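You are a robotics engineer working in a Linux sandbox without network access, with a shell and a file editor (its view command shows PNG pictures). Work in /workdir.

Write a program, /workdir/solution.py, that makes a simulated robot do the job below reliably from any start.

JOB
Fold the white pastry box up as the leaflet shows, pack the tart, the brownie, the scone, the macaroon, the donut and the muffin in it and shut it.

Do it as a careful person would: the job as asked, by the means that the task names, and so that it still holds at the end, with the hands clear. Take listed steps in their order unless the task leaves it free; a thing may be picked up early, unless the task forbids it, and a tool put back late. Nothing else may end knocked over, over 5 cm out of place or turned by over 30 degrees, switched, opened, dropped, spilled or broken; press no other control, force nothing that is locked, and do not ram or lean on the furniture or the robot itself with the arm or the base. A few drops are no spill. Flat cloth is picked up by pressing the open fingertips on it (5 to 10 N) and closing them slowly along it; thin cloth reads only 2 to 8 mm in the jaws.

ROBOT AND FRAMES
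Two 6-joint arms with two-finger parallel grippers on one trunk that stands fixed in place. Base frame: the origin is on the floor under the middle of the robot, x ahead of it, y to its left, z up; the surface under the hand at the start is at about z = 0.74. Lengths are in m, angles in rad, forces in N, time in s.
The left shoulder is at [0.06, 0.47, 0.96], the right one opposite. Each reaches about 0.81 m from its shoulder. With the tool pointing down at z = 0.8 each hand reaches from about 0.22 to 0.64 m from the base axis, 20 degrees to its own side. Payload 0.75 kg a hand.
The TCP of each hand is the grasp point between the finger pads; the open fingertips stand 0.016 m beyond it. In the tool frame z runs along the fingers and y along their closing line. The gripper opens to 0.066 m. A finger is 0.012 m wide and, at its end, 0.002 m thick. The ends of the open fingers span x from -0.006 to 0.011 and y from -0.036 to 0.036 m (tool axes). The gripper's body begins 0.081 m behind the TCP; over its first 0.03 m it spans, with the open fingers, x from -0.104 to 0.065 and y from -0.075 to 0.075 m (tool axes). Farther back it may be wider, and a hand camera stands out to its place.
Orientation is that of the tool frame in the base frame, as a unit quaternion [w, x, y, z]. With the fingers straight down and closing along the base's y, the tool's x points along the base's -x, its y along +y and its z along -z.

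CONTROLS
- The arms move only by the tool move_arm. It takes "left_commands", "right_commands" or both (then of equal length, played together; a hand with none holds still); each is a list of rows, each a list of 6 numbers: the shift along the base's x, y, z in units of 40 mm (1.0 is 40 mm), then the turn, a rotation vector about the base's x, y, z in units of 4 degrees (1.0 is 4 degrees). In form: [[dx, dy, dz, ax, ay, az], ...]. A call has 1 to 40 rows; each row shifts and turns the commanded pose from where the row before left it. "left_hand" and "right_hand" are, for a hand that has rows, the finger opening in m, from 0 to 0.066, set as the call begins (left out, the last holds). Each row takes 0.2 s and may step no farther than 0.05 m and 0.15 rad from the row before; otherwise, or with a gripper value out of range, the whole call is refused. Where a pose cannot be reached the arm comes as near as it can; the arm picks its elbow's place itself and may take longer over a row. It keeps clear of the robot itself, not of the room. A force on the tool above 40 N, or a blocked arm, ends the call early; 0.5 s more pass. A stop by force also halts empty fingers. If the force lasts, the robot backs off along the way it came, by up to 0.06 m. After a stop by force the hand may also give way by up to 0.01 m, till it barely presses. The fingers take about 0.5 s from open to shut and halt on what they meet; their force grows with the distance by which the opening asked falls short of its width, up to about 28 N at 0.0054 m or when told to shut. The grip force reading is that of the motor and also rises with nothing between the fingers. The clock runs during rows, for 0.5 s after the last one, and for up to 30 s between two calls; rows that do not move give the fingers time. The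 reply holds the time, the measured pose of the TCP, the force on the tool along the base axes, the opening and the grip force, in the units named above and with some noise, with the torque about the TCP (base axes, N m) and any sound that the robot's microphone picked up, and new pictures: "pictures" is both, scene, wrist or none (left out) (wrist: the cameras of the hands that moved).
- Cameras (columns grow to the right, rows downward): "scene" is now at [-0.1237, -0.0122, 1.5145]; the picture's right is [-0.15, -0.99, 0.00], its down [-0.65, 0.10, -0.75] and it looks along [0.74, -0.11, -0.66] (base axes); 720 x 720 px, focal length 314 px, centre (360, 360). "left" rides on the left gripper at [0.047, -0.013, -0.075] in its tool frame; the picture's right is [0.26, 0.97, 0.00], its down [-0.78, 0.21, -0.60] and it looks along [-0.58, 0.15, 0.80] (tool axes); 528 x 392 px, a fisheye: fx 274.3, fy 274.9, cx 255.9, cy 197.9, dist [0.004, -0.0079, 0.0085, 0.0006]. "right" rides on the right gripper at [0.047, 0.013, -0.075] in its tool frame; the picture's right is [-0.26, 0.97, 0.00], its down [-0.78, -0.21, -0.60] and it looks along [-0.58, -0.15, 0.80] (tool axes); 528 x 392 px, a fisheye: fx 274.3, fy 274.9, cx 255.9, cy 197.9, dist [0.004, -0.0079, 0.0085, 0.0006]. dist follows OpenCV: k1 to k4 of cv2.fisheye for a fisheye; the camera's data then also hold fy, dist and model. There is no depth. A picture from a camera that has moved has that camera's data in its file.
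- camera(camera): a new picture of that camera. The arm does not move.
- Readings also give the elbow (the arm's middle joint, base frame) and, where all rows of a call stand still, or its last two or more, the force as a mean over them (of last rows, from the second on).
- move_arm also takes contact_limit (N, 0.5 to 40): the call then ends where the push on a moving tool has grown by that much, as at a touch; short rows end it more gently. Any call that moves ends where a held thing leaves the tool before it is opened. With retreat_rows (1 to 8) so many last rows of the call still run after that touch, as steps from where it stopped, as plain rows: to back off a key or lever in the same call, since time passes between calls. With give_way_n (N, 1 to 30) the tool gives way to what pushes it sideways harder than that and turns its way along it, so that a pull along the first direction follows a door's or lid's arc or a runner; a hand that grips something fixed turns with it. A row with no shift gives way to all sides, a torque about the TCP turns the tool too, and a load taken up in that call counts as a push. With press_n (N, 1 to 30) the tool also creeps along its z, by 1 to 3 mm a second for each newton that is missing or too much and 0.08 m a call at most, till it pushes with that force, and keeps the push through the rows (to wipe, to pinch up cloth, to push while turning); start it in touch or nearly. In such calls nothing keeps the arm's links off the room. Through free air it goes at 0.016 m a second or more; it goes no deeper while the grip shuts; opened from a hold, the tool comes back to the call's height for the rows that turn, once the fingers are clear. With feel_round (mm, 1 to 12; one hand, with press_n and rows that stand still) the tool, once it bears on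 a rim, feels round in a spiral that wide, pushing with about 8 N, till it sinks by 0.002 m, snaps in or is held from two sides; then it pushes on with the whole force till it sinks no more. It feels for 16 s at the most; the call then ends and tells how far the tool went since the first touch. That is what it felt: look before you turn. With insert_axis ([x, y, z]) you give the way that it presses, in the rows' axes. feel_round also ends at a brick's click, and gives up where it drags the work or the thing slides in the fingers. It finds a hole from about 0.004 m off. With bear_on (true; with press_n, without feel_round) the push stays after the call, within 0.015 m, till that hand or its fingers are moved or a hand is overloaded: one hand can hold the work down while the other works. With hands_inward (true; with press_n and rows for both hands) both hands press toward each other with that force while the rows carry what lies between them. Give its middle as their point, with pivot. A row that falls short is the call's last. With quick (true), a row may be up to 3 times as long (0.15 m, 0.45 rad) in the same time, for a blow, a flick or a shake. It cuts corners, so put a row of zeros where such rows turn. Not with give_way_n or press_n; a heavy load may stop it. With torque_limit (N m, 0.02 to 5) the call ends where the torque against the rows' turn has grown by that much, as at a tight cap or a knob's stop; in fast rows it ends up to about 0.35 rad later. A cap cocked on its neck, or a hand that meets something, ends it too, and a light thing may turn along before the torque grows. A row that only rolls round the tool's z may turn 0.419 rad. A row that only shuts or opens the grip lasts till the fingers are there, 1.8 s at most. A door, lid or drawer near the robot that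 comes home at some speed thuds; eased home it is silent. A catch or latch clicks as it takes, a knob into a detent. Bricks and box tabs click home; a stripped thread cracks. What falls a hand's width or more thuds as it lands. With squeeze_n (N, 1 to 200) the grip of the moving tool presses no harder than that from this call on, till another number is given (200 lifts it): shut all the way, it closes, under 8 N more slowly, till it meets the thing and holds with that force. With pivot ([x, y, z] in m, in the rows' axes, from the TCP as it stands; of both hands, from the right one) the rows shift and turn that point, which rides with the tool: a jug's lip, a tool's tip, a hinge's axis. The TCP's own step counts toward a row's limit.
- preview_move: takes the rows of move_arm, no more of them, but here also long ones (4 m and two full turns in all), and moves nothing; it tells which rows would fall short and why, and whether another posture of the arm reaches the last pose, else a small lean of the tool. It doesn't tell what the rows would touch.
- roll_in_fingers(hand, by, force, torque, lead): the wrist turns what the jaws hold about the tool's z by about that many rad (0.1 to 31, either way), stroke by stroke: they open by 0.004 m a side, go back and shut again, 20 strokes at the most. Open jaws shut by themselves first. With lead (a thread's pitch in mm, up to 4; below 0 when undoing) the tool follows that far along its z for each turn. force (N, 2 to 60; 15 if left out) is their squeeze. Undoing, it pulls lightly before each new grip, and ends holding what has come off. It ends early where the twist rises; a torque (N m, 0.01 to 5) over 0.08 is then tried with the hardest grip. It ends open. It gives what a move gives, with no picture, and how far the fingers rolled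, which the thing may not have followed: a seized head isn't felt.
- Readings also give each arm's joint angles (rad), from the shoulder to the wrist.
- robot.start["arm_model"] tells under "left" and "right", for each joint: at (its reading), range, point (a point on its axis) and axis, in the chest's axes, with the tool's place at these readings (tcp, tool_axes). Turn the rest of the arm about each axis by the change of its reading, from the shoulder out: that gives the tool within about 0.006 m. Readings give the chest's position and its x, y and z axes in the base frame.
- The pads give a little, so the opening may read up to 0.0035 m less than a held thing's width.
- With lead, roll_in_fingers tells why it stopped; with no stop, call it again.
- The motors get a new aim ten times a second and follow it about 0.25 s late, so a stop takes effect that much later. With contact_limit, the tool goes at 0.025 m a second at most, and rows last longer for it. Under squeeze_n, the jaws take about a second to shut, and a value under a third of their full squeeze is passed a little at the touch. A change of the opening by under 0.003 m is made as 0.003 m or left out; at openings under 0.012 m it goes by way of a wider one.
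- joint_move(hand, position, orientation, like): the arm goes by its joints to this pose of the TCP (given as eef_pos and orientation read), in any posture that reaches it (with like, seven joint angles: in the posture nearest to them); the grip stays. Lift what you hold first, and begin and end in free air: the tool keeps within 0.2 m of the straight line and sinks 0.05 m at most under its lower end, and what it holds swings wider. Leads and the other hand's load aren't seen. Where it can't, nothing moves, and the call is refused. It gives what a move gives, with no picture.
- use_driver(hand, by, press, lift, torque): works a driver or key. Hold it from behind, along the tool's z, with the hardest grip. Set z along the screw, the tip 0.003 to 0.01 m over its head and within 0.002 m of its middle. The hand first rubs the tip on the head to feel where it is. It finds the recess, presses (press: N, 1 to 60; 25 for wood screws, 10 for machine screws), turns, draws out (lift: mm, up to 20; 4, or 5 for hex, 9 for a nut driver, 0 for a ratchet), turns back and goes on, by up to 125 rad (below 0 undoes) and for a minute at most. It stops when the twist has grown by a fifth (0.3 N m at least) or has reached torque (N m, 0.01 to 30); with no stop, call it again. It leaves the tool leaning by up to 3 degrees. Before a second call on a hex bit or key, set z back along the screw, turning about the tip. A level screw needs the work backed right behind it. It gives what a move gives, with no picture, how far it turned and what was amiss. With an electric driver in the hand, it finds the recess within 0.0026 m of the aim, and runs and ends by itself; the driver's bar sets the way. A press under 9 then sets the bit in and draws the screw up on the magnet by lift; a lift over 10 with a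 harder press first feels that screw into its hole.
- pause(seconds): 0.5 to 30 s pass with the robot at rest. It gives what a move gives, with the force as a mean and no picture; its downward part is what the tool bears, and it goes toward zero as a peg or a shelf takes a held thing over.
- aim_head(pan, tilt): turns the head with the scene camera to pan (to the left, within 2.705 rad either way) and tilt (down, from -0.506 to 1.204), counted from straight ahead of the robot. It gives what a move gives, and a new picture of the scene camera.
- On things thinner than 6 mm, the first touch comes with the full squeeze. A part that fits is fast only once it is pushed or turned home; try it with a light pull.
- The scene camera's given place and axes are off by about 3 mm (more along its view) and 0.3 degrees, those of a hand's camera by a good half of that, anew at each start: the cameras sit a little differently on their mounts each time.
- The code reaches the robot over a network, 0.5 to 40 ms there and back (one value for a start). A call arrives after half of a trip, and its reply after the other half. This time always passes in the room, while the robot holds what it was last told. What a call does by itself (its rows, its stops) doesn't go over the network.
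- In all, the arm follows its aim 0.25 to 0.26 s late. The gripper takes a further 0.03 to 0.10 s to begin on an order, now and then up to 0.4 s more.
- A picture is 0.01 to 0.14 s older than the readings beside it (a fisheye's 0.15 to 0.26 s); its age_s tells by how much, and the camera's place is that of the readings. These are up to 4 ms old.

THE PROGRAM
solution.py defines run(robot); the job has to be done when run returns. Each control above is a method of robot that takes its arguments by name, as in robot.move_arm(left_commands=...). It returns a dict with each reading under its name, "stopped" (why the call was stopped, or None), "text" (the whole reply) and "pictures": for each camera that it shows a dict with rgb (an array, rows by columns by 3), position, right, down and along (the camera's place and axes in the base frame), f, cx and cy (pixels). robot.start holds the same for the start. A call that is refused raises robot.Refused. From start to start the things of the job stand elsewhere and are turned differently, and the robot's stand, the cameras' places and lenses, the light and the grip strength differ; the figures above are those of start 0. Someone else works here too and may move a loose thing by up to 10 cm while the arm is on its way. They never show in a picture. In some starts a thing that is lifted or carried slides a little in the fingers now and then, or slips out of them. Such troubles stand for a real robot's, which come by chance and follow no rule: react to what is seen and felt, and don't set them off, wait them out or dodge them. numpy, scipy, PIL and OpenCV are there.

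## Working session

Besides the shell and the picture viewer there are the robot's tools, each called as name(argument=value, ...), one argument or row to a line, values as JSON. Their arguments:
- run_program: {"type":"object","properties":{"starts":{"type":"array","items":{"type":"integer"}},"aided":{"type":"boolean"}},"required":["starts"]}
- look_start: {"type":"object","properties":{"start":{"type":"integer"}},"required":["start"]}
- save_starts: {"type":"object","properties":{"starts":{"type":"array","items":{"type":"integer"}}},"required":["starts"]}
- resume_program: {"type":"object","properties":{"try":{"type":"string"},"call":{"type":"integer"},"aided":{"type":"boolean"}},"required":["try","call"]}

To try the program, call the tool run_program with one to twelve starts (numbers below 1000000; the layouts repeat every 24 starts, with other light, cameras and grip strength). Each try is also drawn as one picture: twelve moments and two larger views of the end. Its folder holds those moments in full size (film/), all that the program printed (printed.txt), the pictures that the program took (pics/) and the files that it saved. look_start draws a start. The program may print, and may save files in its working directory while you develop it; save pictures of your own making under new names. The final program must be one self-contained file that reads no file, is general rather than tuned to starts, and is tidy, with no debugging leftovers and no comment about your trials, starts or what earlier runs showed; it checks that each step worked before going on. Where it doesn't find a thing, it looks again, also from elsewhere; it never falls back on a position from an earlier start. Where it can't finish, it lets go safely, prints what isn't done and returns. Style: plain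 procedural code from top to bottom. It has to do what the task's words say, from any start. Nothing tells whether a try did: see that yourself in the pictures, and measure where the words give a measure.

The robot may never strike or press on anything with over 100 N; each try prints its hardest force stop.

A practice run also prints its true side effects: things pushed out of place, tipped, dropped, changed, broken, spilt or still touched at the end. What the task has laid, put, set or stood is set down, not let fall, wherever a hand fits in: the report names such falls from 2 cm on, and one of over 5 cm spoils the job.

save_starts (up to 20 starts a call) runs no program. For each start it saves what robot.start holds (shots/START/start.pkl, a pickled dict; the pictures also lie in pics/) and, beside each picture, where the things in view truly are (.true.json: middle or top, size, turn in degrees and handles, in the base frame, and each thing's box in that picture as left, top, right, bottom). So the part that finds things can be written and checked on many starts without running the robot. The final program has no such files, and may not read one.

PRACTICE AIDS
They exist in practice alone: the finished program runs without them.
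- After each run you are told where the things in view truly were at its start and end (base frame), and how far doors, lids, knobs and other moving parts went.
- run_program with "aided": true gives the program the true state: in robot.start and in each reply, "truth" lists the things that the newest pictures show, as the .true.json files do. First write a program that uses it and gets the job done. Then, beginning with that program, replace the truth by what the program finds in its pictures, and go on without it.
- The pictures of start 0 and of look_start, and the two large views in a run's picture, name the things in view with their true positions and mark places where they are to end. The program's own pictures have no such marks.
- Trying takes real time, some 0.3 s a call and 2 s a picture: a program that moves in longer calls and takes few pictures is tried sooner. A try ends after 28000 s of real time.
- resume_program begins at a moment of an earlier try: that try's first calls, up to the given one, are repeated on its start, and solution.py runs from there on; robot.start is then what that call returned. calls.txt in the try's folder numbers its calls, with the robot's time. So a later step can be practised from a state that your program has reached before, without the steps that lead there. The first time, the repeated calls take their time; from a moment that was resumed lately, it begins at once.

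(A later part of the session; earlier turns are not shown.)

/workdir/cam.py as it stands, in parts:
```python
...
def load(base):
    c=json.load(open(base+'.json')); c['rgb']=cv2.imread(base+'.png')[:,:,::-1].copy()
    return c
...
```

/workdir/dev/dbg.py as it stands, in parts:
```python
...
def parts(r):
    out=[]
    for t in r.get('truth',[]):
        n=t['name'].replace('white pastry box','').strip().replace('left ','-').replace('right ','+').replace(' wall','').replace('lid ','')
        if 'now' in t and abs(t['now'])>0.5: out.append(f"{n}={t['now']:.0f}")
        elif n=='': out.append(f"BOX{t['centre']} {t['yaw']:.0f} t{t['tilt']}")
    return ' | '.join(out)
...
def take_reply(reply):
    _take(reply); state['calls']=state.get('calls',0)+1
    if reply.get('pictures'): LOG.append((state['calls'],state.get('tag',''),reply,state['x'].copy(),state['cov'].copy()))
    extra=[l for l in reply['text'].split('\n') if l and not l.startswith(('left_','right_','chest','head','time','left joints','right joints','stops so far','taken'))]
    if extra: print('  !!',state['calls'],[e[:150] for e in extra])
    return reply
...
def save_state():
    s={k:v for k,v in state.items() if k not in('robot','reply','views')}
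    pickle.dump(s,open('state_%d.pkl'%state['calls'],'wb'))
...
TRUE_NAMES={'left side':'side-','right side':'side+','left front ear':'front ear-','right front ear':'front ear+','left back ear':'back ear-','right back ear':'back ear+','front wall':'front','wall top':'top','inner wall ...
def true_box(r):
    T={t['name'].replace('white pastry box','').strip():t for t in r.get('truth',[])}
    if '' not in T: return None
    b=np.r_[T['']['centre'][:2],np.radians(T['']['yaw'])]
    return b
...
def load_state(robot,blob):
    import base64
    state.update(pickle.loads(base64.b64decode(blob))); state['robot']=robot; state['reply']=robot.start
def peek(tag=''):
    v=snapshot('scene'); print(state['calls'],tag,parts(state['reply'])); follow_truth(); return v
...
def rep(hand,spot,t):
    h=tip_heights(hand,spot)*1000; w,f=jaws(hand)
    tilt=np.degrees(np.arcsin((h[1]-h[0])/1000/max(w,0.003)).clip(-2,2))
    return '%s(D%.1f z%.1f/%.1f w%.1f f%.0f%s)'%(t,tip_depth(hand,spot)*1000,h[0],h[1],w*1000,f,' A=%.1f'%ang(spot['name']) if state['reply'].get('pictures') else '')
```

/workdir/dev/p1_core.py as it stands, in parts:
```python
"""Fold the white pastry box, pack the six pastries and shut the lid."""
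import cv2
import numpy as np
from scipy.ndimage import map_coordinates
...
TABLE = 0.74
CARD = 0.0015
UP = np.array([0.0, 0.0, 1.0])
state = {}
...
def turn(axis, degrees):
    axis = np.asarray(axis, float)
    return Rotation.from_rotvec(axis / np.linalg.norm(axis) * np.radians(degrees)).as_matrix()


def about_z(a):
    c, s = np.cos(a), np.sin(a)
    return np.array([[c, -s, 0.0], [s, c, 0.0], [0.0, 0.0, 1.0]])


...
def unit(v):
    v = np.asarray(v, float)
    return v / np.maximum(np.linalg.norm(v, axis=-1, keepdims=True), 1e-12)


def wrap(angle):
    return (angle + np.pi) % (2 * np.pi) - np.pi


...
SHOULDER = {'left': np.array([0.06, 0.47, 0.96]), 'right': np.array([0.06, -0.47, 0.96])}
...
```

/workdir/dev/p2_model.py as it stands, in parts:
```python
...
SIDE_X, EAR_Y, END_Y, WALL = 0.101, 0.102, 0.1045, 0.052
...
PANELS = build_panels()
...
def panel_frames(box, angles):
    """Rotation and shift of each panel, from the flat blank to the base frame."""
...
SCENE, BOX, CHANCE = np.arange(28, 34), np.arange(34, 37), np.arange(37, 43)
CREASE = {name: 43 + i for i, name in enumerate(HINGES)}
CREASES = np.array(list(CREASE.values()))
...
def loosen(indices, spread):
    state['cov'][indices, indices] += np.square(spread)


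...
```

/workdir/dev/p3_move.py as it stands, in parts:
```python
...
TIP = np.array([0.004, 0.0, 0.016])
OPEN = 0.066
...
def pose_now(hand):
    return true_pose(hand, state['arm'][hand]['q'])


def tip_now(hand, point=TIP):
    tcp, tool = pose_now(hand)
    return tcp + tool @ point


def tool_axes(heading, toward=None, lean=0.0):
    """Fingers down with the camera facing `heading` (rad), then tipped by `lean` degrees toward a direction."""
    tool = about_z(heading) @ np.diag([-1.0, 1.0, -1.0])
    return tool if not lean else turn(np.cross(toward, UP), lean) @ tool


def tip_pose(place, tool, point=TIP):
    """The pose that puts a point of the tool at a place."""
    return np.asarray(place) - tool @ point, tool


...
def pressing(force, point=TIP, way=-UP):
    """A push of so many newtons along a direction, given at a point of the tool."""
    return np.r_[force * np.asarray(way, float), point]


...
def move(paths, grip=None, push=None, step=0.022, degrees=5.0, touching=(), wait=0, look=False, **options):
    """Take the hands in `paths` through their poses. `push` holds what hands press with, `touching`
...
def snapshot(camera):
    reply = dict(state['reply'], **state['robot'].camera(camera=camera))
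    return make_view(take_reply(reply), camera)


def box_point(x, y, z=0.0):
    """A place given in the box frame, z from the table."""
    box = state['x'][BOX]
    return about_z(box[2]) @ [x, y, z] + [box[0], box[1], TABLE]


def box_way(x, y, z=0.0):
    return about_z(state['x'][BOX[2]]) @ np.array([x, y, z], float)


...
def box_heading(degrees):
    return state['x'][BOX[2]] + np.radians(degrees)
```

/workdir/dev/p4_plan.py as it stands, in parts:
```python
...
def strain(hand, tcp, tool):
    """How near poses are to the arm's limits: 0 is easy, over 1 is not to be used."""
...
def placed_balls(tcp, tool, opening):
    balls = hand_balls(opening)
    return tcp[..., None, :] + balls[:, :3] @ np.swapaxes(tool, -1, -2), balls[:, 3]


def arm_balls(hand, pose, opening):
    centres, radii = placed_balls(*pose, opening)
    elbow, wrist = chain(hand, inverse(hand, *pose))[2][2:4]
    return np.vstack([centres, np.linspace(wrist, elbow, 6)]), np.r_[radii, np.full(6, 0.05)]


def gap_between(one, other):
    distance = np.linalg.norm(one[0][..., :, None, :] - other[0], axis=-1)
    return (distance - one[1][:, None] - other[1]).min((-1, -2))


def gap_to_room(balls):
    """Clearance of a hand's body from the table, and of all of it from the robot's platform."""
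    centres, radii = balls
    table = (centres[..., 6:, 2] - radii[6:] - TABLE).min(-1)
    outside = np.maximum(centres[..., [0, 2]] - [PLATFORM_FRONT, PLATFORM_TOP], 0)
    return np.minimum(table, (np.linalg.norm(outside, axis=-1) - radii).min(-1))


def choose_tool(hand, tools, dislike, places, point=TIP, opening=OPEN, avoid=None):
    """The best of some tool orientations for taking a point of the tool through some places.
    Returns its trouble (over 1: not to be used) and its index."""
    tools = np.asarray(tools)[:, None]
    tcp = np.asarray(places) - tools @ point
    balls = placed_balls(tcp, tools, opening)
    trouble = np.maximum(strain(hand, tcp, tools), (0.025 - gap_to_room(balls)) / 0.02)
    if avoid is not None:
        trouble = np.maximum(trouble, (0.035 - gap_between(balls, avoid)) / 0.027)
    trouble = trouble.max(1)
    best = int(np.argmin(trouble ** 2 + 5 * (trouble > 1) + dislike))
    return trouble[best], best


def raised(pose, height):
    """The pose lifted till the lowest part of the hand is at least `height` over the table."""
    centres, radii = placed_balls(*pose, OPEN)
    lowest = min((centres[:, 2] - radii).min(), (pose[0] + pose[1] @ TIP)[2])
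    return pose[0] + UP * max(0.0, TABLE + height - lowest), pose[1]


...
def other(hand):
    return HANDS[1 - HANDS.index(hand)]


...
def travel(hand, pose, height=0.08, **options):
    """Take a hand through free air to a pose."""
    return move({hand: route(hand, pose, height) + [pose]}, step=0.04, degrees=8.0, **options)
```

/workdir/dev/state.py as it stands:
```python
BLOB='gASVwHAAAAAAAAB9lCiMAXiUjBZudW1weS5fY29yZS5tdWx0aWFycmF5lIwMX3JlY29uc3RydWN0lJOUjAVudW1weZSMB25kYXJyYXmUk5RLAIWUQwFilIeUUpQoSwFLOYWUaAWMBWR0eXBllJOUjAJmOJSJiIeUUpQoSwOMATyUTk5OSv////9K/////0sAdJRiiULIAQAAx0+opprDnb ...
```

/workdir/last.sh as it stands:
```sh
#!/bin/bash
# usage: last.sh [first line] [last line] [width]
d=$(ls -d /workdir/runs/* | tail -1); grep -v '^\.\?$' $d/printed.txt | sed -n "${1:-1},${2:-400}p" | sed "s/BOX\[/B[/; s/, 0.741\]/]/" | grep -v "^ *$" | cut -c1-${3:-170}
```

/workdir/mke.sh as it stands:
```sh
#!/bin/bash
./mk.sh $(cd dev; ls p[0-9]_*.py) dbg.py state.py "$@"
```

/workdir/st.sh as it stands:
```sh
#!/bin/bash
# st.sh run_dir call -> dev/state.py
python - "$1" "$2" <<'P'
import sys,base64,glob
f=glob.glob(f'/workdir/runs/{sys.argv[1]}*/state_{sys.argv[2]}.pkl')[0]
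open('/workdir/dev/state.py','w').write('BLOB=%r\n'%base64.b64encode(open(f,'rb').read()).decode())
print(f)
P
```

resume_program(
  try="028_start5",
  call=55,
  aided=true,
)

```text
start 5: the program ran to its end; ended at 129 s after 20 calls; force stops 0; side effects: none; picture: runs/030_start5/film.png
truly, at the start (base frame, m): white pastry box middle [0.415, 0.226, 0.741], turned -4.0 degrees; tart middle [0.314, -0.241, 0.751], turned -155.0 degrees; white pastry box inside top [0.415, 0.227, 0.742], turned -4.0 degrees; brownie middle [0.333, -0.323, 0.751], turned -35.0 degrees; scone middle [0.337, -0.135, 0.753], turned -80.0 degrees; macaroon middle [0.547, -0.065, 0.754], turned -7.0 degrees; donut middle [0.428, -0.306, 0.75], turned 150.0 degrees; muffin middle [0.493, -0.182, 0.755], turned 65.0 degrees; white pastry box left front ear middle [0.28, 0.103, 0.741], turned to -0.0 degrees (shut 90.0, open 0.0); white pastry box front wall middle [0.406, 0.095, 0.741], turned to -0.0 degrees (shut 90.0, open 0.0); white pastry box wall top middle [0.405, 0.067, 0.741], turned to -0.0 degrees (shut 90.0, open 0.0); white pastry box inner wall middle [0.403, 0.039, 0.741], turned to -0.0 degrees (shut 90.0, open 0.0); white pastry box left side middle [0.288, 0.234, 0.741], turned to 0.0 degrees (shut 90.0, open 0.0); white pastry box right front ear middle [0.533, 0.086, 0.741], turned to -0.0 degrees (shut 90.0, open 0.0); white pastry box right side middle [0.542, 0.217, 0.741], turned to 0.0 degrees (shut 90.0, open 0.0); white pastry box left back ear middle [0.298, 0.364, 0.741], turned to 0.0 degrees (shut 90.0, open 0.0)
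truly, at the end (base frame, m): white pastry box middle [0.383, 0.225, 0.741], turned -7.0 degrees; tart middle [0.314, -0.241, 0.751], turned -155.0 degrees; white pastry box inside top [0.384, 0.226, 0.742], turned -7.0 degrees; brownie middle [0.333, -0.323, 0.751], turned -35.0 degrees; scone middle [0.337, -0.135, 0.753], turned -80.0 degrees; macaroon middle [0.547, -0.065, 0.754], turned -7.0 degrees; donut middle [0.428, -0.306, 0.75], turned 150.0 degrees; muffin middle [0.493, -0.182, 0.755], turned 65.0 degrees; white pastry box right side middle [0.493, 0.211, 0.766], turned to 69.9 degrees (shut 90.0, open 0.0); white pastry box right front ear middle [0.476, 0.081, 0.765], turned to -0.1 degrees (shut 90.0, open 0.0); white pastry box right back ear middle [0.509, 0.34, 0.765], turned to -0.0 degrees (shut 90.0, open 0.0); white pastry box front wall middle [0.367, 0.095, 0.741], turned to 0.1 degrees (shut 90.0, open 0.0); white pastry box back wall middle [0.4, 0.355, 0.741], turned to -0.0 degrees (shut 90.0, open 0.0); white pastry box wall top middle [0.363, 0.067, 0.741], turned to -0.0 degrees (shut 90.0, open 0.0); white pastry box inner wall middle [0.36, 0.039, 0.741], turned to -0.0 degrees (shut 90.0, open 0.0); white pastry box left side middle [0.257, 0.241, 0.741], turned to 0.8 degrees (shut 90.0, open 0.0)
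truly, parts that move: white pastry box left front ear turns from 90 (shut) to 0 (open) degrees: -0 at the start, -0 to -0 on the way, -0 at the end; white pastry box front wall turns from 90 (shut) to 0 (open) degrees: -0 at the start, -0 to 0.2 on the way, 0.1 at the end; white pastry box wall top turns from 90 (shut) to 0 (open) degrees: -0 at the start, -0 to -0 on the way, -0 at the end; white pastry box inner wall turns from 90 (shut) to 0 (open) degrees: -0 at the start, -0 to -0 on the way, -0 at the end; white pastry box left side turns from 90 (shut) to 0 (open) degrees: 0 at the start, 0 to 0.9 on the way, 0.8 at the end; white pastry box right front ear turns from 90 (shut) to 0 (open) degrees: -0 at the start, -0.1 to -0 on the way, -0.1 at the end; white pastry box right side turns from 90 (shut) to 0 (open) degrees: 0 at the start, 0 to 137.2 on the way, 69.9 at the end; white pastry box left back ear turns from 90 (shut) to 0 (open) degrees: 0 at the start, 0 to 0.1 on the way, 0 at the end
```

```bash
cd /workdir; ./last.sh 1 60 360
```

```text
56  B[0.39, 0.224] -7 t0 | +side=32
c(D8.2 z15.7/5.0 w54.0 f0 A=32.2) c(D6.0 z13.6/5.2 w42.1 f0 A=32.3) c(D4.4 z9.2/4.1 w30.0 f0 A=33.0) c(D-2.5 z15.4/13.9 w18.9 f2 A=48.4) c(D-6.0 z22.1/22.1 w1.1 f30 A=90.7)
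64 grasped  z1 t0 | +side z27 90.7 | +front ear z27 -0.0 | +back ear z27 0.0 | front wall z1 0.2 | back wall z1 0.0 | wall top z1 -0.0 | inner wall z1 -0.0 | -side z1 0.0
66 lift  z6 t2 | +side z36 87.3 | +front ear z35 -0.0 | +back ear z36 0.0 | front wall z5 0.2 | back wall z7 -0.5 | wall top z5 -0.0 | inner wall z5 -0.0 | -side z2 0.0
    B[0.387, 0.224, 0.746] -7 t2 | +side=87
68 lift  z26 t10 | +side z70 79.0 | +front ear z68 -0.0 | +back ear z71 0.0 | front wall z25 0.2 | back wall z27 -0.9 | wall top z25 -0.0 | inner wall z25 -0.0 | -side z4 0.5
    B[0.387, 0.224, 0.766] -7 t10 | +side=79 | back=-1
70 down  z1 t0 | +side z27 87.8 | +front ear z27 -0.0 | +back ear z27 0.0 | front wall z1 0.2 | back wall z1 0.1 | wall top z1 -0.0 | inner wall z1 -0.0 | -side z1 0.9
t45(D2.4 z14.5/15.2 w1.1 f31 A=137.2)
72 t45  z1 t0 | +side z19 137.2 | +front ear z19 -0.1 | +back ear z18 -0.0 | front wall z1 0.1 | back wall z1 0.0 | wall top z1 -0.0 | inner wall z1 -0.0 | -side z1 0.9
rel(D36.5 z8.3/29.2 w65.6 f0 A=69.9)
75 rel  z1 t0 | +side z26 69.9 | +front ear z25 -0.1 | +back ear z25 -0.0 | front wall z1 0.1 | back wall z1 -0.0 | wall top z1 -0.0 | inner wall z1 -0.0 | -side z1 0.8
```

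View /workdir/pics/top0.png

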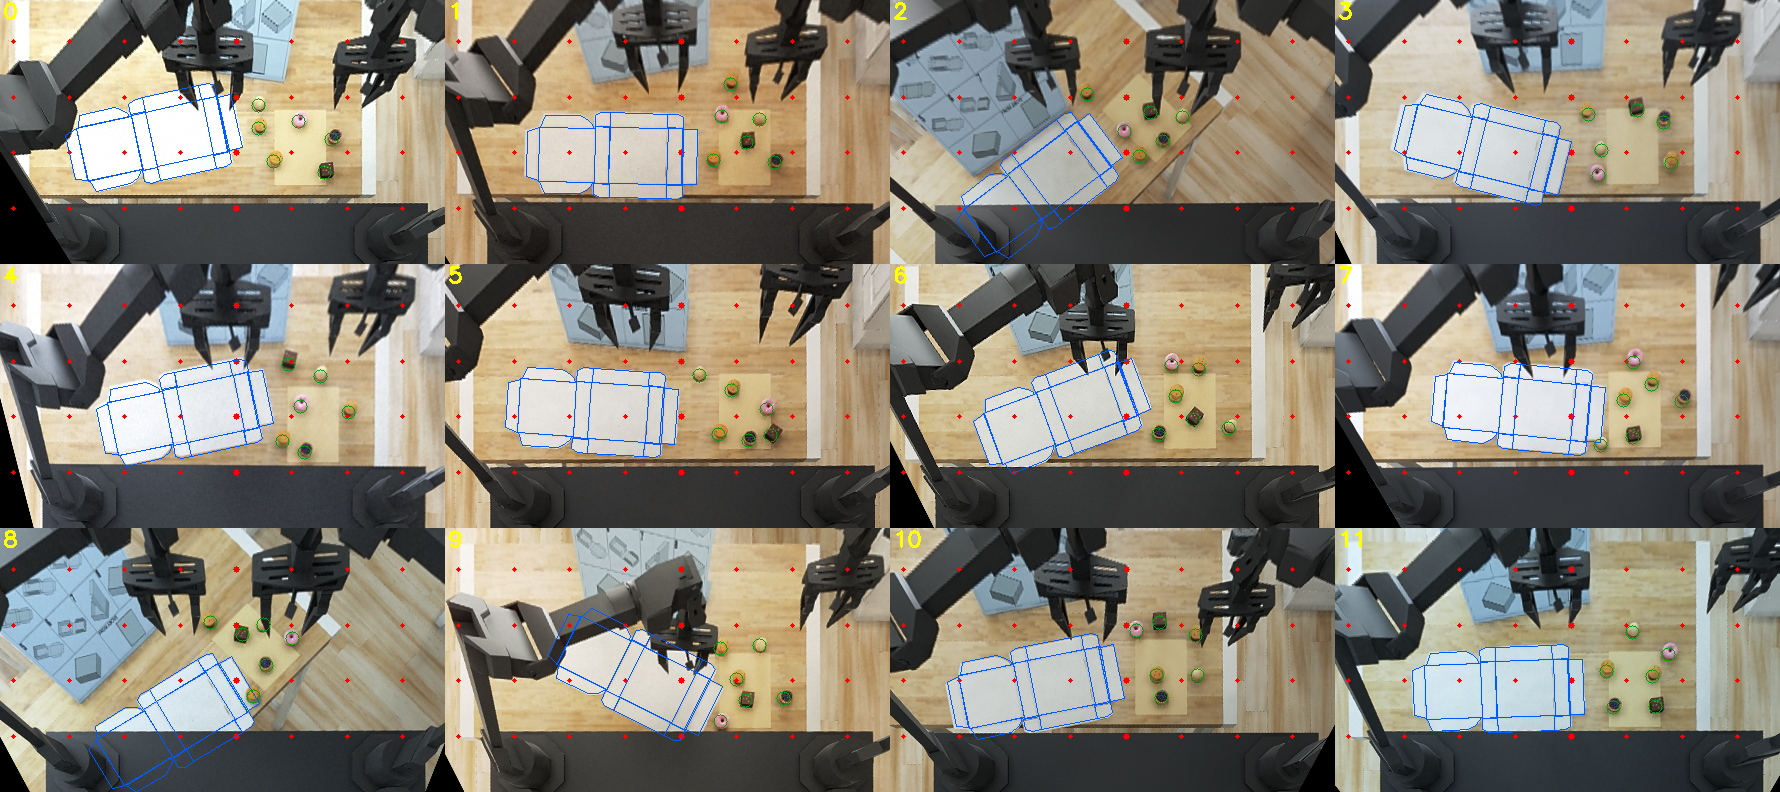

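View /workdir/pics/top1.png

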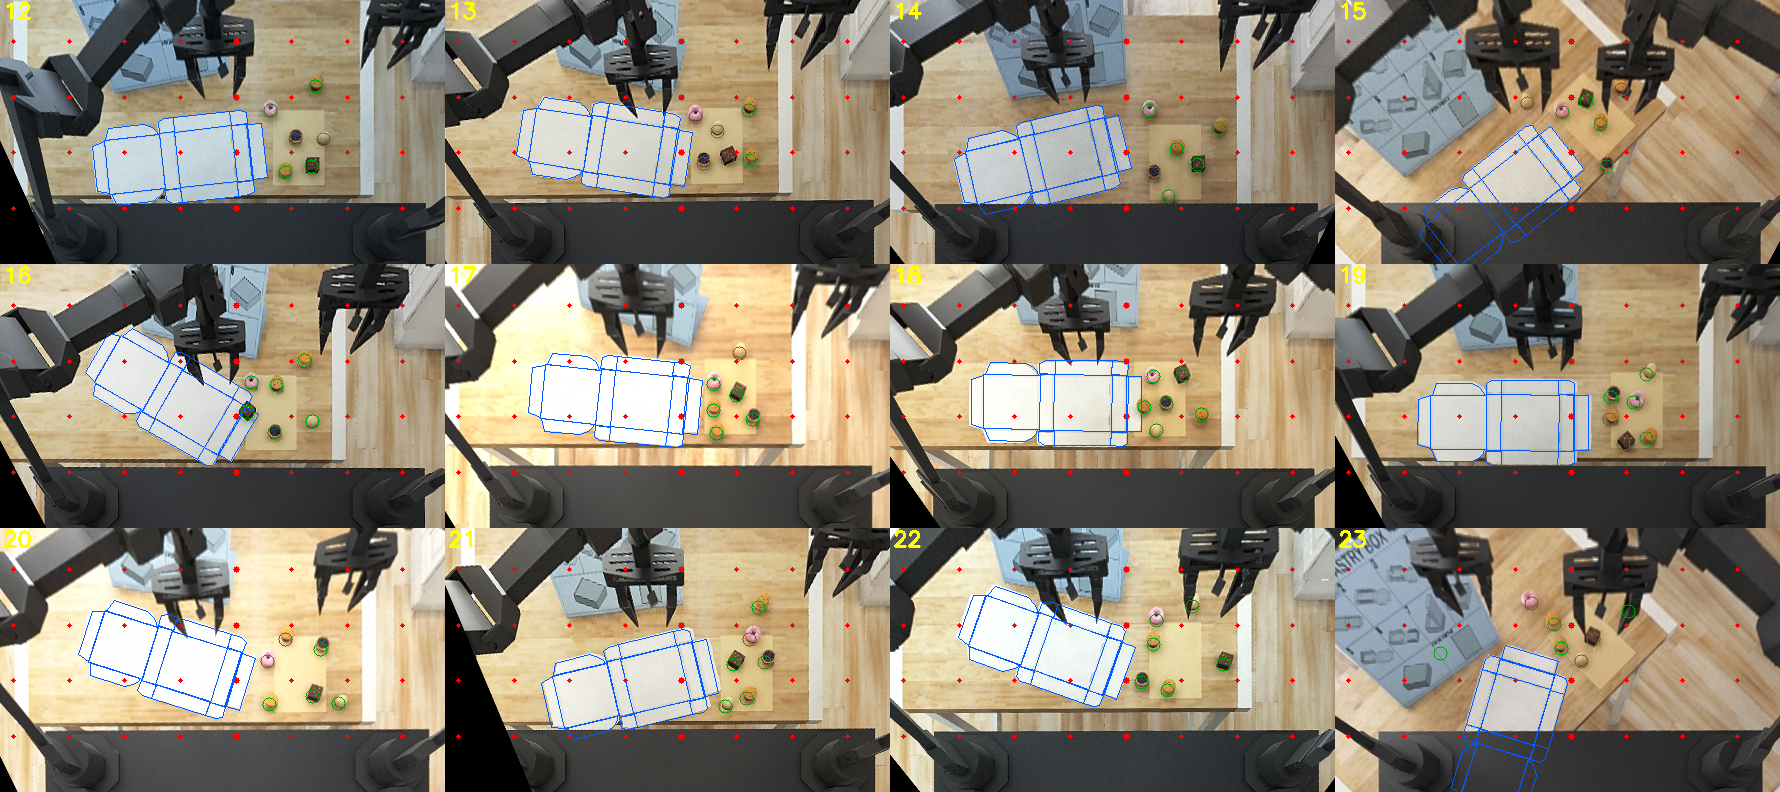

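```bash
cd /workdir; cat top.py | head -40; python - <<'E'
import json,glob
for s in range(24):
    T=json.load(open(glob.glob(f'shots/{s}/pics/*scene.true.json')[0]))['things']
    o=[]
    for t in T:
        n=t['name']
        if n=='white pastry box': o.insert(0,'B(%.2f,%.2f,%d)'%(*t['centre'][:2],t['yaw']))
        elif 'box' not in n: o.append('%s(%.2f,%.2f)'%(n[:2],*t['centre'][:2]))
    print(s,' '.join(o))
E
```

```text
import pickle,numpy as np,cv2,json,sys
exec(open('dev/p1_core.py').read()); exec(open('dev/p2_model.py').read())
TP=pickle.load(open('true_pose.pkl','rb'))
def top(s,cell=0.0036):
    r=pickle.load(open(f'shots/{s}/start.pkl','rb')); v=make_view(r,'scene')
    xs=np.arange(0.95,0.0,-cell); ys=np.arange(0.85,-0.75,-cell)
    P=np.dstack([*np.meshgrid(xs,ys,indexing='ij'),np.full((len(xs),len(ys)),TABLE)])
    px=to_pixels(v,P).astype(np.float32)
    im=cv2.remap(r['pictures']['scene']['rgb'],px[...,0],px[...,1],cv2.INTER_LINEAR)
    f=lambda x,y:(int((0.85-y)/cell),int((0.95-x)/cell))
    for x in (0.2,0.4,0.6,0.8):
        for y in np.arange(-0.6,0.81,0.2): cv2.circle(im,f(x,y),2 if abs(y)>0.01 else 3,(255,0,0),-1)
    fr=panel_frames(np.array(TP[s]),np.zeros(14))
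    for n,(R,t) in fr.items():
        pts=np.array([f(*(R@[a,b,0]+t)[:2]) for a,b in PANELS[n][3]]); cv2.polylines(im,[pts],True,(0,90,255),1)
    for t in json.load(open(f'shots/{s}/pics/000_scene.true.json'))['things']:
        if 'box' not in t['name']: cv2.circle(im,f(*t['centre'][:2]),7,(0,160,0),1)
    cv2.putText(im,str(s),(3,18),0,0.7,(255,255,0),2)
    return im
if __name__=='__main__':
    for k,rng in enumerate((range(12),range(12,24))):
        ims=[top(s) for s in rng]
        cv2.imwrite(f'pics/top{k}.png',np.vstack([np.hstack(ims[i:i+4]) for i in (0,4,8)])[...,::-1])
0 B(0.47,0.20,12) ta(0.45,-0.34) br(0.33,-0.32) sc(0.37,-0.14) ma(0.57,-0.08) do(0.51,-0.23) mu(0.49,-0.08)
1 B(0.39,0.15,-1) ta(0.36,-0.34) br(0.44,-0.24) sc(0.37,-0.12) ma(0.52,-0.28) do(0.53,-0.14) mu(0.64,-0.18)
2 B(0.34,0.24,37) ta(0.44,-0.13) br(0.54,-0.09) sc(0.39,-0.05) ma(0.53,-0.20) do(0.48,0.01) mu(0.61,0.14)
3 B(0.39,0.23,-14) ta(0.51,-0.33) br(0.55,-0.24) sc(0.36,-0.36) ma(0.41,-0.11) do(0.32,-0.10) mu(0.54,-0.06)
4 B(0.43,0.09,12) ta(0.27,-0.25) br(0.59,-0.19) sc(0.31,-0.17) ma(0.55,-0.30) do(0.44,-0.23) mu(0.42,-0.40)
5 B(0.41,0.23,-4) ta(0.31,-0.24) br(0.33,-0.32) sc(0.34,-0.14) ma(0.55,-0.07) do(0.43,-0.31) mu(0.49,-0.18)
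6 B(0.45,0.14,20) ta(0.34,-0.12) br(0.39,-0.24) sc(0.47,-0.18) ma(0.36,-0.37) do(0.59,-0.16) mu(0.57,-0.26)
7 B(0.43,0.10,-5) ta(0.45,-0.40) br(0.33,-0.22) sc(0.46,-0.19) ma(0.29,-0.11) do(0.59,-0.23) mu(0.52,-0.29)
8 B(0.29,0.15,32) ta(0.46,-0.11) br(0.56,-0.02) sc(0.34,-0.06) ma(0.60,-0.10) do(0.55,-0.20) mu(0.61,0.09)
9 B(0.39,0.08,-27) ta(0.34,-0.37) br(0.33,-0.23) sc(0.52,-0.14) ma(0.53,-0.28) do(0.25,-0.14) mu(0.41,-0.20)
10 B(0.39,0.23,11) ta(0.34,-0.13) br(0.61,-0.12) sc(0.42,-0.11) ma(0.42,-0.26) do(0.58,-0.04) mu(0.56,-0.25)
11 B(0.37,0.17,2) ta(0.30,-0.15) br(0.31,-0.30) sc(0.43,-0.13) ma(0.57,-0.22) do(0.50,-0.35) mu(0.42,-0.29)
12 B(0.39,0.11,6) ta(0.45,-0.21) br(0.35,-0.27) sc(0.33,-0.18) ma(0.45,-0.32) do(0.55,-0.12) mu(0.64,-0.29)
13 B(0.41,0.18,-9) ta(0.36,-0.08) br(0.38,-0.17) sc(0.37,-0.25) ma(0.48,-0.13) do(0.53,-0.05) mu(0.55,-0.24)
14 B(0.39,0.21,13) ta(0.33,-0.10) br(0.36,-0.26) sc(0.41,-0.18) ma(0.24,-0.15) do(0.55,-0.09) mu(0.49,-0.33)
15 B(0.29,0.18,38) ta(0.35,-0.13) br(0.58,-0.06) sc(0.50,-0.11) ma(0.58,0.16) do(0.55,0.03) mu(0.63,-0.18)
16 B(0.43,0.15,-30) ta(0.34,-0.14) br(0.42,-0.04) sc(0.60,-0.25) ma(0.38,-0.27) do(0.53,-0.06) mu(0.51,-0.14)
17 B(0.46,0.14,-6) ta(0.39,-0.26) br(0.48,-0.20) sc(0.34,-0.13) ma(0.63,-0.21) do(0.52,-0.12) mu(0.42,-0.12)
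18 B(0.45,0.15,-1) ta(0.45,-0.15) br(0.55,-0.20) sc(0.41,-0.27) ma(0.35,-0.11) do(0.55,-0.10) mu(0.43,-0.07)
19 B(0.38,0.15,0) ta(0.47,-0.14) br(0.30,-0.19) sc(0.32,-0.27) ma(0.55,-0.27) do(0.45,-0.23) mu(0.39,-0.14)
20 B(0.45,0.16,-18) ta(0.51,-0.30) br(0.34,-0.28) sc(0.32,-0.12) ma(0.32,-0.37) do(0.47,-0.11) mu(0.55,-0.18)
21 B(0.40,0.09,13) ta(0.47,-0.30) br(0.46,-0.19) sc(0.66,-0.28) ma(0.31,-0.16) do(0.55,-0.25) mu(0.34,-0.23)
22 B(0.50,0.20,-19) ta(0.39,-0.06) br(0.46,-0.35) sc(0.36,-0.15) ma(0.67,-0.24) do(0.62,-0.11) mu(0.53,-0.10)
23 B(0.30,0.20,73) ta(0.65,-0.21) br(0.55,-0.08) sc(0.60,0.06) ma(0.47,-0.04) do(0.68,0.14) mu(0.52,0.04) le(0.50,0.47)
```

```bash
cd /workdir
python - <<'E'
s=open('/workdir/dev/p4_plan.py').read()
a=s.index('def choose_tool'); b=s.index('def raised')
s=s[:a]+'''def trouble_of(hand, poses, opening=OPEN, avoid=None):
    """How near some poses come to the arm's limits, the room and the other hand; over 1 is too near."""
    tcp, tool = np.array([pose[0] for pose in poses]), np.array([pose[1] for pose in poses])
    balls = placed_balls(tcp, tool, opening)
    trouble = np.maximum(strain(hand, tcp, tool), (0.025 - gap_to_room(balls)) / 0.02)
    if avoid is not None:
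        trouble = np.maximum(trouble, (0.035 - gap_between(balls, avoid)) / 0.027)
    return trouble.max()


def best_of(hand, options, poses_of, dislike, opening=OPEN):
    """The option whose poses suit the hand best where the other hand stands now, and its trouble."""
    mate = other(hand)
    avoid = arm_balls(mate, state['arm'][mate]['goal'], state['arm'][mate]['opening'])
    best = (np.inf, None, None)
    for option in sorted(options, key=lambda o: dislike(*o)):
        if dislike(*option) >= best[0]:
            break
        trouble = trouble_of(hand, poses_of(*option), opening, avoid)
        best = min(best, (trouble ** 2 + 5 * (trouble > 1) + dislike(*option), option, trouble), key=lambda b: b[0])
    return best[1:]


'''+s[b:]
open('/workdir/dev/p4_plan.py','w').write(s)
s=open('/workdir/dev/p1_core.py').read()
s=s.replace('import cv2\n','from itertools import product\n\nimport cv2\n')
open('/workdir/dev/p1_core.py','w').write(s)
E
cat > dev/p5_hold.py <<'E'
# ---------------------------------------------------------------- holding and sliding the box

def lowest_corner(tool, y):
    """The corner of a fingertip that meets a level surface first."""
    slope = np.clip(-tool[2, 0] / 0.05, -1, 1)
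    return np.array([0.004 + 0.005 * slope, y, 0.016])


def jaws(hand):
    return state['reply'][hand + '_grip_width'], state['reply'][hand + '_finger_force']


def hold_pose(place, heading, lean):
    tool = tool_axes(heading, about_z(heading)[:, 0], lean)
    return tip_pose(place, tool, lowest_corner(tool, 0.0))


def hold(hand, place, force=18, heading=None):
    """Press both open fingertips on a place."""
    away = place - SHOULDER[hand]
    heading = np.arctan2(away[1], away[0]) if heading is None else heading
    (swing, lean), _ = best_of(hand, product(np.radians(np.arange(-60, 61, 15)), range(0, 51, 5)),
                               lambda swing, lean: [hold_pose(place, heading + swing, lean)],
                               lambda swing, lean: 0.3 * swing ** 2 + ((lean - 38) / 40) ** 2)
    tcp, tool = hold_pose(place, heading + swing, lean)
    travel(hand, (tcp + 0.012 * UP, tool), grip={hand: OPEN}, squeeze_n=200)
    move({hand: [(tcp, tool)]}, push={hand: pressing(force, lowest_corner(tool, 0.0))}, step=0.004, wait=1)


def lift_off(hand, height=0.03):
    tcp, tool = state['arm'][hand]['goal']
    move({hand: [(tcp + 0.004 * UP, tool)]}, step=0.002, touching=(hand,))
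    move({hand: [(tcp + height * UP, tool)]})


def slide_box(hand, target, force=10):
    """Slide the box to a new pose under the fingertips that hold it."""
    start, (tcp, tool) = state['x'][BOX].copy(), state['arm'][hand]['goal']
    change = np.r_[target[:2] - start[:2], wrap(target[2] - start[2])]
    poses = []
    for share in np.linspace(0.1, 1, 10):
        swing = about_z(change[2] * share)
        poses.append((swing @ (tcp - [*start[:2], 0]) + [*(start[:2] + share * change[:2]), 0], swing @ tool))
    point, way = lowest_corner(tool, 0.0), unit(poses[-1][0] - tcp)
    move({hand: poses}, push={hand: pressing(force, point, 0.3 * way - UP)}, step=0.01, degrees=3)
    state['x'][BOX] = start + change
    loosen(BOX, [0.004, 0.004, 0.03])


def shift_aim(hand, shifts, **options):
    """Plain rows: the command shifts by these vectors, with nothing added for sag or friction."""
    rows = [np.round(np.r_[np.asarray(shift) / 0.04, 0, 0, 0], 3).tolist() for shift in shifts]
    arm = state['arm'][hand]
    reply = take_reply(state['robot'].move_arm(**{hand + '_commands': rows}, **options))
    arm['aim'], arm['goal'] = (arm['aim'][0] + np.sum(rows, 0)[:3] * 0.04, arm['aim'][1]), pose_now(hand)
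    arm['opening'] = options.get(hand + '_hand', arm['opening'])
    return reply


def set_jaws(hand, opening, squeeze=200, rows=3):
    return shift_aim(hand, np.zeros((rows, 3)), squeeze_n=squeeze, **{hand + '_hand': opening})

E
rm dev/p5_fold.py dev/p6_pinch.py
cat > dev/p6_fold.py <<'E'
# ---------------------------------------------------------------- working at a crease
# A spot is a place on a crease with a way to stand over it: the jaws close across the crease, `finger`
# is the outer one, and the tool leans along the crease. Depths run inward from the crease, heights up
# from the table; a tilt leans the hand's body inward.

WIDTH = {'side': WALL, 'wing': 0.043, 'flap': 0.044, 'front': WALL}


def crease_spot(name, offset, finger, lean):
    _, crease, reach, _ = PANELS[name]
    inward = -box_way(*reach)
    along = np.cross(inward, UP)
    tool = turn(inward, lean) @ tool_axes(np.arctan2(along[1], along[0]) + (np.pi if finger > 0 else 0))
    return {'name': name, 'at': box_point(*crease) + offset * along, 'inward': inward, 'along': along, 'tool': tool,
            'finger': finger, 'width': WIDTH[name.rstrip('+-')]}


def inner_tip(spot, opening):
    """The inner fingertip in the tool frame; the outer one for an opening below zero."""
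    return lowest_corner(spot['tool'], -spot['finger'] * opening / 2)


def inner_pose(spot, depth, height, tilt, opening):
    tool = turn(-spot['along'], tilt) @ spot['tool']
    return tip_pose(spot['at'] + depth * spot['inward'] + height * UP, tool, inner_tip(spot, opening))


def outer_pose(spot, depth, height, tilt, opening):
    return inner_pose(spot, depth, height, tilt, -opening)


def tip_heights(hand, spot):
    """Heights of the inner and the outer fingertip over the table."""
    return np.array([tip_now(hand, inner_tip(spot, s * jaws(hand)[0]))[2] - TABLE for s in (1, -1)])


def tip_depth(hand, spot):
    return (tip_now(hand, inner_tip(spot, jaws(hand)[0])) - spot['at']) @ spot['inward']


def pin(hand, spot, depth, height, tilt, opening, force, share=1.0, **options):
    """Press with the inner fingertip, which bears `share` of the force; the outer one bears the rest."""
    point = inner_tip(spot, (2 * share - 1) * opening)
    options = dict({'step': 0.004, 'degrees': 4.0}, **options)
    return move({hand: [inner_pose(spot, depth, height, tilt, opening)]}, push={hand: pressing(force, point)}, **options)


def feel_level(hand, spot, depth):
    """Heights at which the inner fingertip meets the card and the outer one the table."""
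    pin(hand, spot, depth, 0.0045, -4.5, OPEN, 10, share=0, wait=1)
    outer = tip_heights(hand, spot)[1]
    pin(hand, spot, depth, CARD, 0.5, OPEN, 10, degrees=2, wait=1)
    return np.array([tip_heights(hand, spot)[0], outer])


def pinch_up(hand, spot, depth, touch, gap, tilts):
    """Pin the floor with the inner fingertip, catch the wall's edge with the outer one and tilt the hand.
    Returns the angle at which the wall was last felt between the fingers."""
    tilt = -np.degrees((touch[0] - touch[1] - gap) / OPEN) - 0.2
    for _ in range(3):
        pin(hand, spot, depth, touch[0], tilt, OPEN, 20, share=0.7 if gap else 0.5, degrees=1, wait=1)
        error = np.diff(tip_heights(hand, spot) - touch)[0] - gap
        if abs(error) < 0.0003 + gap:
            break
        tilt -= 1.3 * np.degrees(error / OPEN)
    set_jaws(hand, 0.03 if gap else spot['width'], 7, 6)
    depth, reached = tip_depth(hand, spot), 0.0
    for tilt in tilts:
        pin(hand, spot, depth, touch[0], tilt, jaws(hand)[0], 18, degrees=5)
        opening, force = jaws(hand)
        print('   tilt',tilt,rep(hand,spot,''))
        if force < 2.5 or opening < spot['width'] - 0.002:
            break
        reached = np.degrees(np.arcsin(min((tip_heights(hand, spot)[1] - touch[1] + 2 * gap) / spot['width'], 1)))
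    move({hand: [inner_pose(spot, depth, 0.008, tilt, jaws(hand)[0])]}, touching=(hand,), step=0.004, wait=1)
    move({hand: [inner_pose(spot, 0.006, 0.014, 0, OPEN)]}, grip={hand: OPEN}, squeeze_n=200)
    return reached


def spring_back(degrees):
    """The angle a crease keeps after it was bent this far."""
    return max(0.0, 0.55 * (degrees - 12))


def plan_pinch(hand, name):
    def poses(*option):
        return [inner_pose(crease_spot(name, *option), 0.008, 0.0, tilt, OPEN) for tilt in (-4, 12, 28)]

    return best_of(hand, product(np.arange(-0.08, 0.081, 0.02), (1, -1), (0, 6, -6, 12, -12)), poses,
                   lambda offset, finger, lean: (offset / 0.2) ** 2 + (lean / 12) ** 2)


def start_side(hand, name):
    """Pinch a side wall off the table till a fingertip fits under its edge."""
    option, trouble = plan_pinch(hand, name)
    print(name,option,trouble)
    spot, depth = crease_spot(name, *option), OPEN - WALL - 0.006
    travel(hand, inner_pose(spot, depth, 0.012, -4.5, OPEN), grip={hand: OPEN}, squeeze_n=200)
    touch = feel_level(hand, spot, depth)
    print('touch',touch*1000)
    reached = pinch_up(hand, spot, depth, touch, 0.0, (8, 14))
    reached = pinch_up(hand, spot, depth, touch, 0.001, (12, 22, 28))
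    state['x'][CREASE[name]] = np.radians(spring_back(reached))
    return reached


def sweep_pose(spot, angle, bite, tilt, opening):
    """The outer finger carries a flap at this angle, with the flap's edge `bite` above the fingertip."""
    angle, lean = np.radians(angle), np.radians(min(-tilt, 90 - angle))
    depth = -spot['width'] * np.cos(angle) + bite * np.sin(lean)
    return outer_pose(spot, depth, max(spot['width'] * np.sin(angle) - bite * np.cos(lean) + CARD, 0.002), tilt, opening)


SWEEP_OPENING = 0.03


def plan_sweep(hand, name, offsets, tilts):
    def poses(offset, finger, lean, tilt):
        spot = crease_spot(name, offset, finger, lean)
        return [sweep_pose(spot, angle, 0.012, tilt, SWEEP_OPENING) for angle in (0, 90, 175)]

    option, trouble = best_of(hand, product(offsets, (1, -1), range(-40, 41, 10), tilts), poses,
                              lambda offset, finger, lean, tilt: ((offset - offsets[0]) / 0.15) ** 2 + (lean / 55) ** 2
                              + ((tilt - tilts[0]) / 25) ** 2, SWEEP_OPENING)
    print('sweep',name,option,trouble)
    return option[:3], option[3]


def sweep_over(hand, spot, tilt, start, bite, end=176):
    """Carry a flap from its angle now to nearly flat over its parent, and let it spring back."""
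    bite += 0.002
    poses = [sweep_pose(spot, angle, bite, tilt, SWEEP_OPENING) for angle in np.arange(start + 8, end, 9)]
    move({hand: poses}, touching=(hand,), step=0.012)
    move({hand: [sweep_pose(spot, end, bite, tilt, SWEEP_OPENING)]}, push={hand: pressing(5, inner_tip(spot, -SWEEP_OPENING))}, wait=1, look=True)
    print('   end',rep(hand,spot,''),parts(state['reply']))
    poses = [sweep_pose(spot, angle, bite, tilt, SWEEP_OPENING) for angle in range(end - 15, 70, -15)]
    move({hand: poses + [raised(poses[-1], 0.07)]}, touching=(hand,), step=0.015)
    state['x'][CREASE[spot['name']]] = np.radians(spring_back(end))


def fold_side(hand, name):
    option, tilt = plan_sweep(hand, name, (0.0, 0.03, -0.03, 0.06, -0.06), (-18, -12))
    spot, angle = crease_spot(name, *option), np.degrees(state['x'][CREASE[name]])
    bite = np.clip(WALL * np.sin(np.radians(angle)) - 0.001, 0.006, 0.014)
    tcp, tool = sweep_pose(spot, angle, bite, tilt, SWEEP_OPENING)
    travel(hand, (tcp - 0.01 * spot['inward'] + 0.008 * UP, tool), grip={hand: SWEEP_OPENING})
    move({hand: [(tcp - 0.01 * spot['inward'], tool), (tcp + 0.001 * spot['inward'], tool)]}, step=0.004, touching=(hand,))
    sweep_over(hand, spot, tilt, angle, bite)


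EAR_OPENING, EAR_GRASP = 0.056, 0.031


def ear_pose(spot, end, angle, opening):
    """The inner finger lies against the outer face of the ear at `end` of a side wall, bent by this angle."""
    angle = np.radians(angle)
    reach = np.cos(angle) * end + np.sin(angle) * spot['inward']
    push = np.cos(angle) * spot['inward'] - np.sin(angle) * end
    up = np.linspace(0, 1, 16)[:, None, None]
    corners = np.array([[0.0053, 0, 0], [0.0053, 0.002, 0], [-0.0049, 0, 0], [-0.0049, 0.002, 0]])
    finger = (corners + up * [[0.0046, 0, -0.03], [0.0046, 0.016, -0.03], [-0.0106, 0, -0.03], [-0.0106, 0.003, -0.03]]).reshape(-1, 3)
    finger = (finger * [1, -spot['finger'], 1]) @ spot['tool'].T
    below = finger[finger[:, 2] < WALL - EAR_GRASP]
    contact = below[(below @ push).argmax()]
    place = spot['at'] + EAR_Y * end + 0.034 * reach + EAR_GRASP * UP - (contact @ push + 0.001) * push - 0.5 * (contact @ reach) * reach
    return tip_pose(place, spot['tool'], TIP - [0, spot['finger'] * opening / 2, 0])


def fold_ear(hand, name):
    side, end = PANELS[name][0], box_way(*PANELS[name][2])
    (finger, lean), trouble = best_of(hand, product((1, -1), range(-40, 41, 5)),
                                      lambda *o: [ear_pose(crease_spot(side, 0, *o), end, a, EAR_OPENING) for a in (-12, 45, 90, 170)],
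                                      lambda finger, lean: (lean / 30) ** 2, EAR_OPENING)
    print('ear',name,finger,lean,trouble)
    spot = crease_spot(side, 0, finger, lean)
    travel(hand, ear_pose(spot, end, -14, EAR_OPENING), grip={hand: EAR_OPENING})
    move({hand: [ear_pose(spot, end, angle, EAR_OPENING) for angle in range(0, 141, 10)]}, touching=(hand,))
    print('  140',parts(peek2()))
    move({hand: [ear_pose(spot, end, 150, 0.03)]}, grip={hand: 0.03}, touching=(hand,))
    move({hand: [ear_pose(spot, end, 176, 0.004)]}, grip={hand: 0.0}, squeeze_n=10, touching=(hand,), wait=4, look=True)
    print('  shut',jaws(hand),parts(state['reply']))
    pose = ear_pose(spot, end, 115, 0.05)
    move({hand: [pose]}, grip={hand: 0.05}, squeeze_n=200, touching=(hand,), wait=1)
    move({hand: [raised(pose, 0.075)]}, touching=(hand,))
    state['x'][CREASE[name]] = np.radians(88)

E
cat >> dev/dbg.py <<'E'
MIDS={'floor':(0,0),'front':(0,-0.1305),'top':(0,-0.159),'inner':(0,-0.187),'back':(0,0.1305),'lid':(0,0.2575),'flap':(0,0.3805)}
for _s,_t in ((1,'+'),(-1,'-')): MIDS.update({'side'+_t:(_s*0.127,0),'front ear'+_t:(_s*0.127,-0.1315),'back ear'+_t:(_s*0.127,0.131),'wing'+_t:(_s*0.119,0.2575)})
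def follow_truth():
    r=state['reply']; b=true_box(r); seen={}
    for t in r.get('truth',[]):
        k=t['name'].replace('white pastry box','').strip(); n='floor' if k=='' else TRUE_NAMES.get(k)
        if n: seen[n]=t['centre']
        if n and n!='floor': state['x'][CREASE[n]]=np.radians(t['now'])
    if b is None: return
    def res(p):
        fr=panel_frames(p,state['x'][CREASES])
        return np.r_[np.concatenate([(fr[n][0]@[*MIDS[n],0]+fr[n][1]-c)[:2] for n,c in seen.items()]),(p[2]-b[2])*0.1]
    b=least_squares(res,b,loss='soft_l1',f_scale=0.001).x
    if 'bias' not in state: state['bias']=state['x'][BOX]-b
    state['x'][BOX]=b+state['bias']
def peek2():
    snapshot('scene'); return state['reply']
E
cat > dev/e15.py <<'E'
def run(robot):
    load_state(robot,BLOB); peek(); print('bias',state['bias']*1000)
    for name in ('side-','side+'):
        print('reached',start_side('left',name)); move({'left':[raised(state['arm']['left']['goal'],0.06)]},look=True); follow_truth(); peek()
    hold('right',box_point(0,-0.16),heading=box_heading(90)); peek(); save_state()
    for name in ('side+','side-'):
        fold_side('left',name); peek(); save_state()
    for name in ('front ear+','front ear-','back ear-','back ear+'):
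        fold_ear('left',name); peek(); save_state()
    print(' '*3500)
E
./st.sh 028 15; ./mke.sh e15.py
```

```text
/workdir/runs/028_start5/state_15.pkl
```

resume_program(
  try="028_start5",
  call=15,
  aided=true,
)

```text
start 5: the program ran to its end; ended at 191 s after 83 calls; force stops 5, the hardest at 48 N; side effects: tart box front is still touched; picture: runs/031_start5/film.png
truly, at the start (base frame, m): white pastry box middle [0.415, 0.226, 0.741], turned -4.0 degrees; tart middle [0.314, -0.241, 0.751], turned -155.0 degrees; white pastry box inside top [0.415, 0.227, 0.742], turned -4.0 degrees; brownie middle [0.333, -0.323, 0.751], turned -35.0 degrees; scone middle [0.337, -0.135, 0.753], turned -80.0 degrees; macaroon middle [0.547, -0.065, 0.754], turned -7.0 degrees; donut middle [0.428, -0.306, 0.75], turned 150.0 degrees; muffin middle [0.493, -0.182, 0.755], turned 65.0 degrees; white pastry box left front ear middle [0.28, 0.103, 0.741], turned to -0.0 degrees (shut 90.0, open 0.0); white pastry box front wall middle [0.406, 0.095, 0.741], turned to -0.0 degrees (shut 90.0, open 0.0); white pastry box wall top middle [0.405, 0.067, 0.741], turned to -0.0 degrees (shut 90.0, open 0.0); white pastry box inner wall middle [0.403, 0.039, 0.741], turned to -0.0 degrees (shut 90.0, open 0.0); white pastry box left side middle [0.288, 0.234, 0.741], turned to 0.0 degrees (shut 90.0, open 0.0); white pastry box right front ear middle [0.533, 0.086, 0.741], turned to -0.0 degrees (shut 90.0, open 0.0); white pastry box right side middle [0.542, 0.217, 0.741], turned to 0.0 degrees (shut 90.0, open 0.0); white pastry box left back ear middle [0.298, 0.364, 0.741], turned to 0.0 degrees (shut 90.0, open 0.0)
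truly, at the end (base frame, m): white pastry box middle [0.343, 0.213, 0.741], turned 1.0 degrees; tart middle [0.314, -0.241, 0.751], turned -155.0 degrees; white pastry box inside top [0.343, 0.214, 0.742], turned 1.0 degrees; brownie middle [0.333, -0.323, 0.751], turned -35.0 degrees; scone middle [0.337, -0.135, 0.753], turned -80.0 degrees; macaroon middle [0.547, -0.065, 0.754], turned -7.0 degrees; donut middle [0.428, -0.306, 0.75], turned 150.0 degrees; muffin middle [0.493, -0.182, 0.755], turned 65.0 degrees; white pastry box front wall middle [0.346, 0.082, 0.741], turned to 0.0 degrees (shut 90.0, open 0.0); white pastry box wall top middle [0.346, 0.053, 0.741], turned to -0.1 degrees (shut 90.0, open 0.0); white pastry box inner wall middle [0.347, 0.026, 0.741], turned to 0.6 degrees (shut 90.0, open 0.0); white pastry box right back ear middle [0.446, 0.345, 0.766], turned to -0.7 degrees (shut 90.0, open 0.0); white pastry box right front ear middle [0.452, 0.083, 0.766], turned to -0.9 degrees (shut 90.0, open 0.0); white pastry box right side middle [0.448, 0.215, 0.767], turned to 79.6 degrees (shut 90.0, open 0.0); white pastry box left front ear middle [0.219, 0.078, 0.741], turned to 0.2 degrees (shut 90.0, open 0.0); white pastry box back wall middle [0.34, 0.343, 0.741], turned to -0.0 degrees (shut 90.0, open 0.0)
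truly, parts that move: white pastry box left front ear turns from 90 (shut) to 0 (open) degrees: -0 at the start, -0 to 0.2 on the way, 0.2 at the end; white pastry box front wall turns from 90 (shut) to 0 (open) degrees: -0 at the start, -0.1 to 0.1 on the way, 0 at the end; white pastry box wall top turns from 90 (shut) to 0 (open) degrees: -0 at the start, -0.8 to -0 on the way, -0.1 at the end; white pastry box inner wall turns from 90 (shut) to 0 (open) degrees: -0 at the start, -0 to 0.8 on the way, 0.6 at the end; white pastry box left side turns from 90 (shut) to 0 (open) degrees: 0 at the start, 0 to 0 on the way, 0 at the end; white pastry box right front ear turns from 90 (shut) to 0 (open) degrees: -0 at the start, -12.4 to 0.6 on the way, -0.9 at the end; white pastry box right side turns from 90 (shut) to 0 (open) degrees: 0 at the start, 0 to 148.5 on the way, 79.6 at the end; white pastry box left back ear turns from 90 (shut) to 0 (open) degrees: 0 at the start, 0 to 0.8 on the way, 0.8 at the end
```

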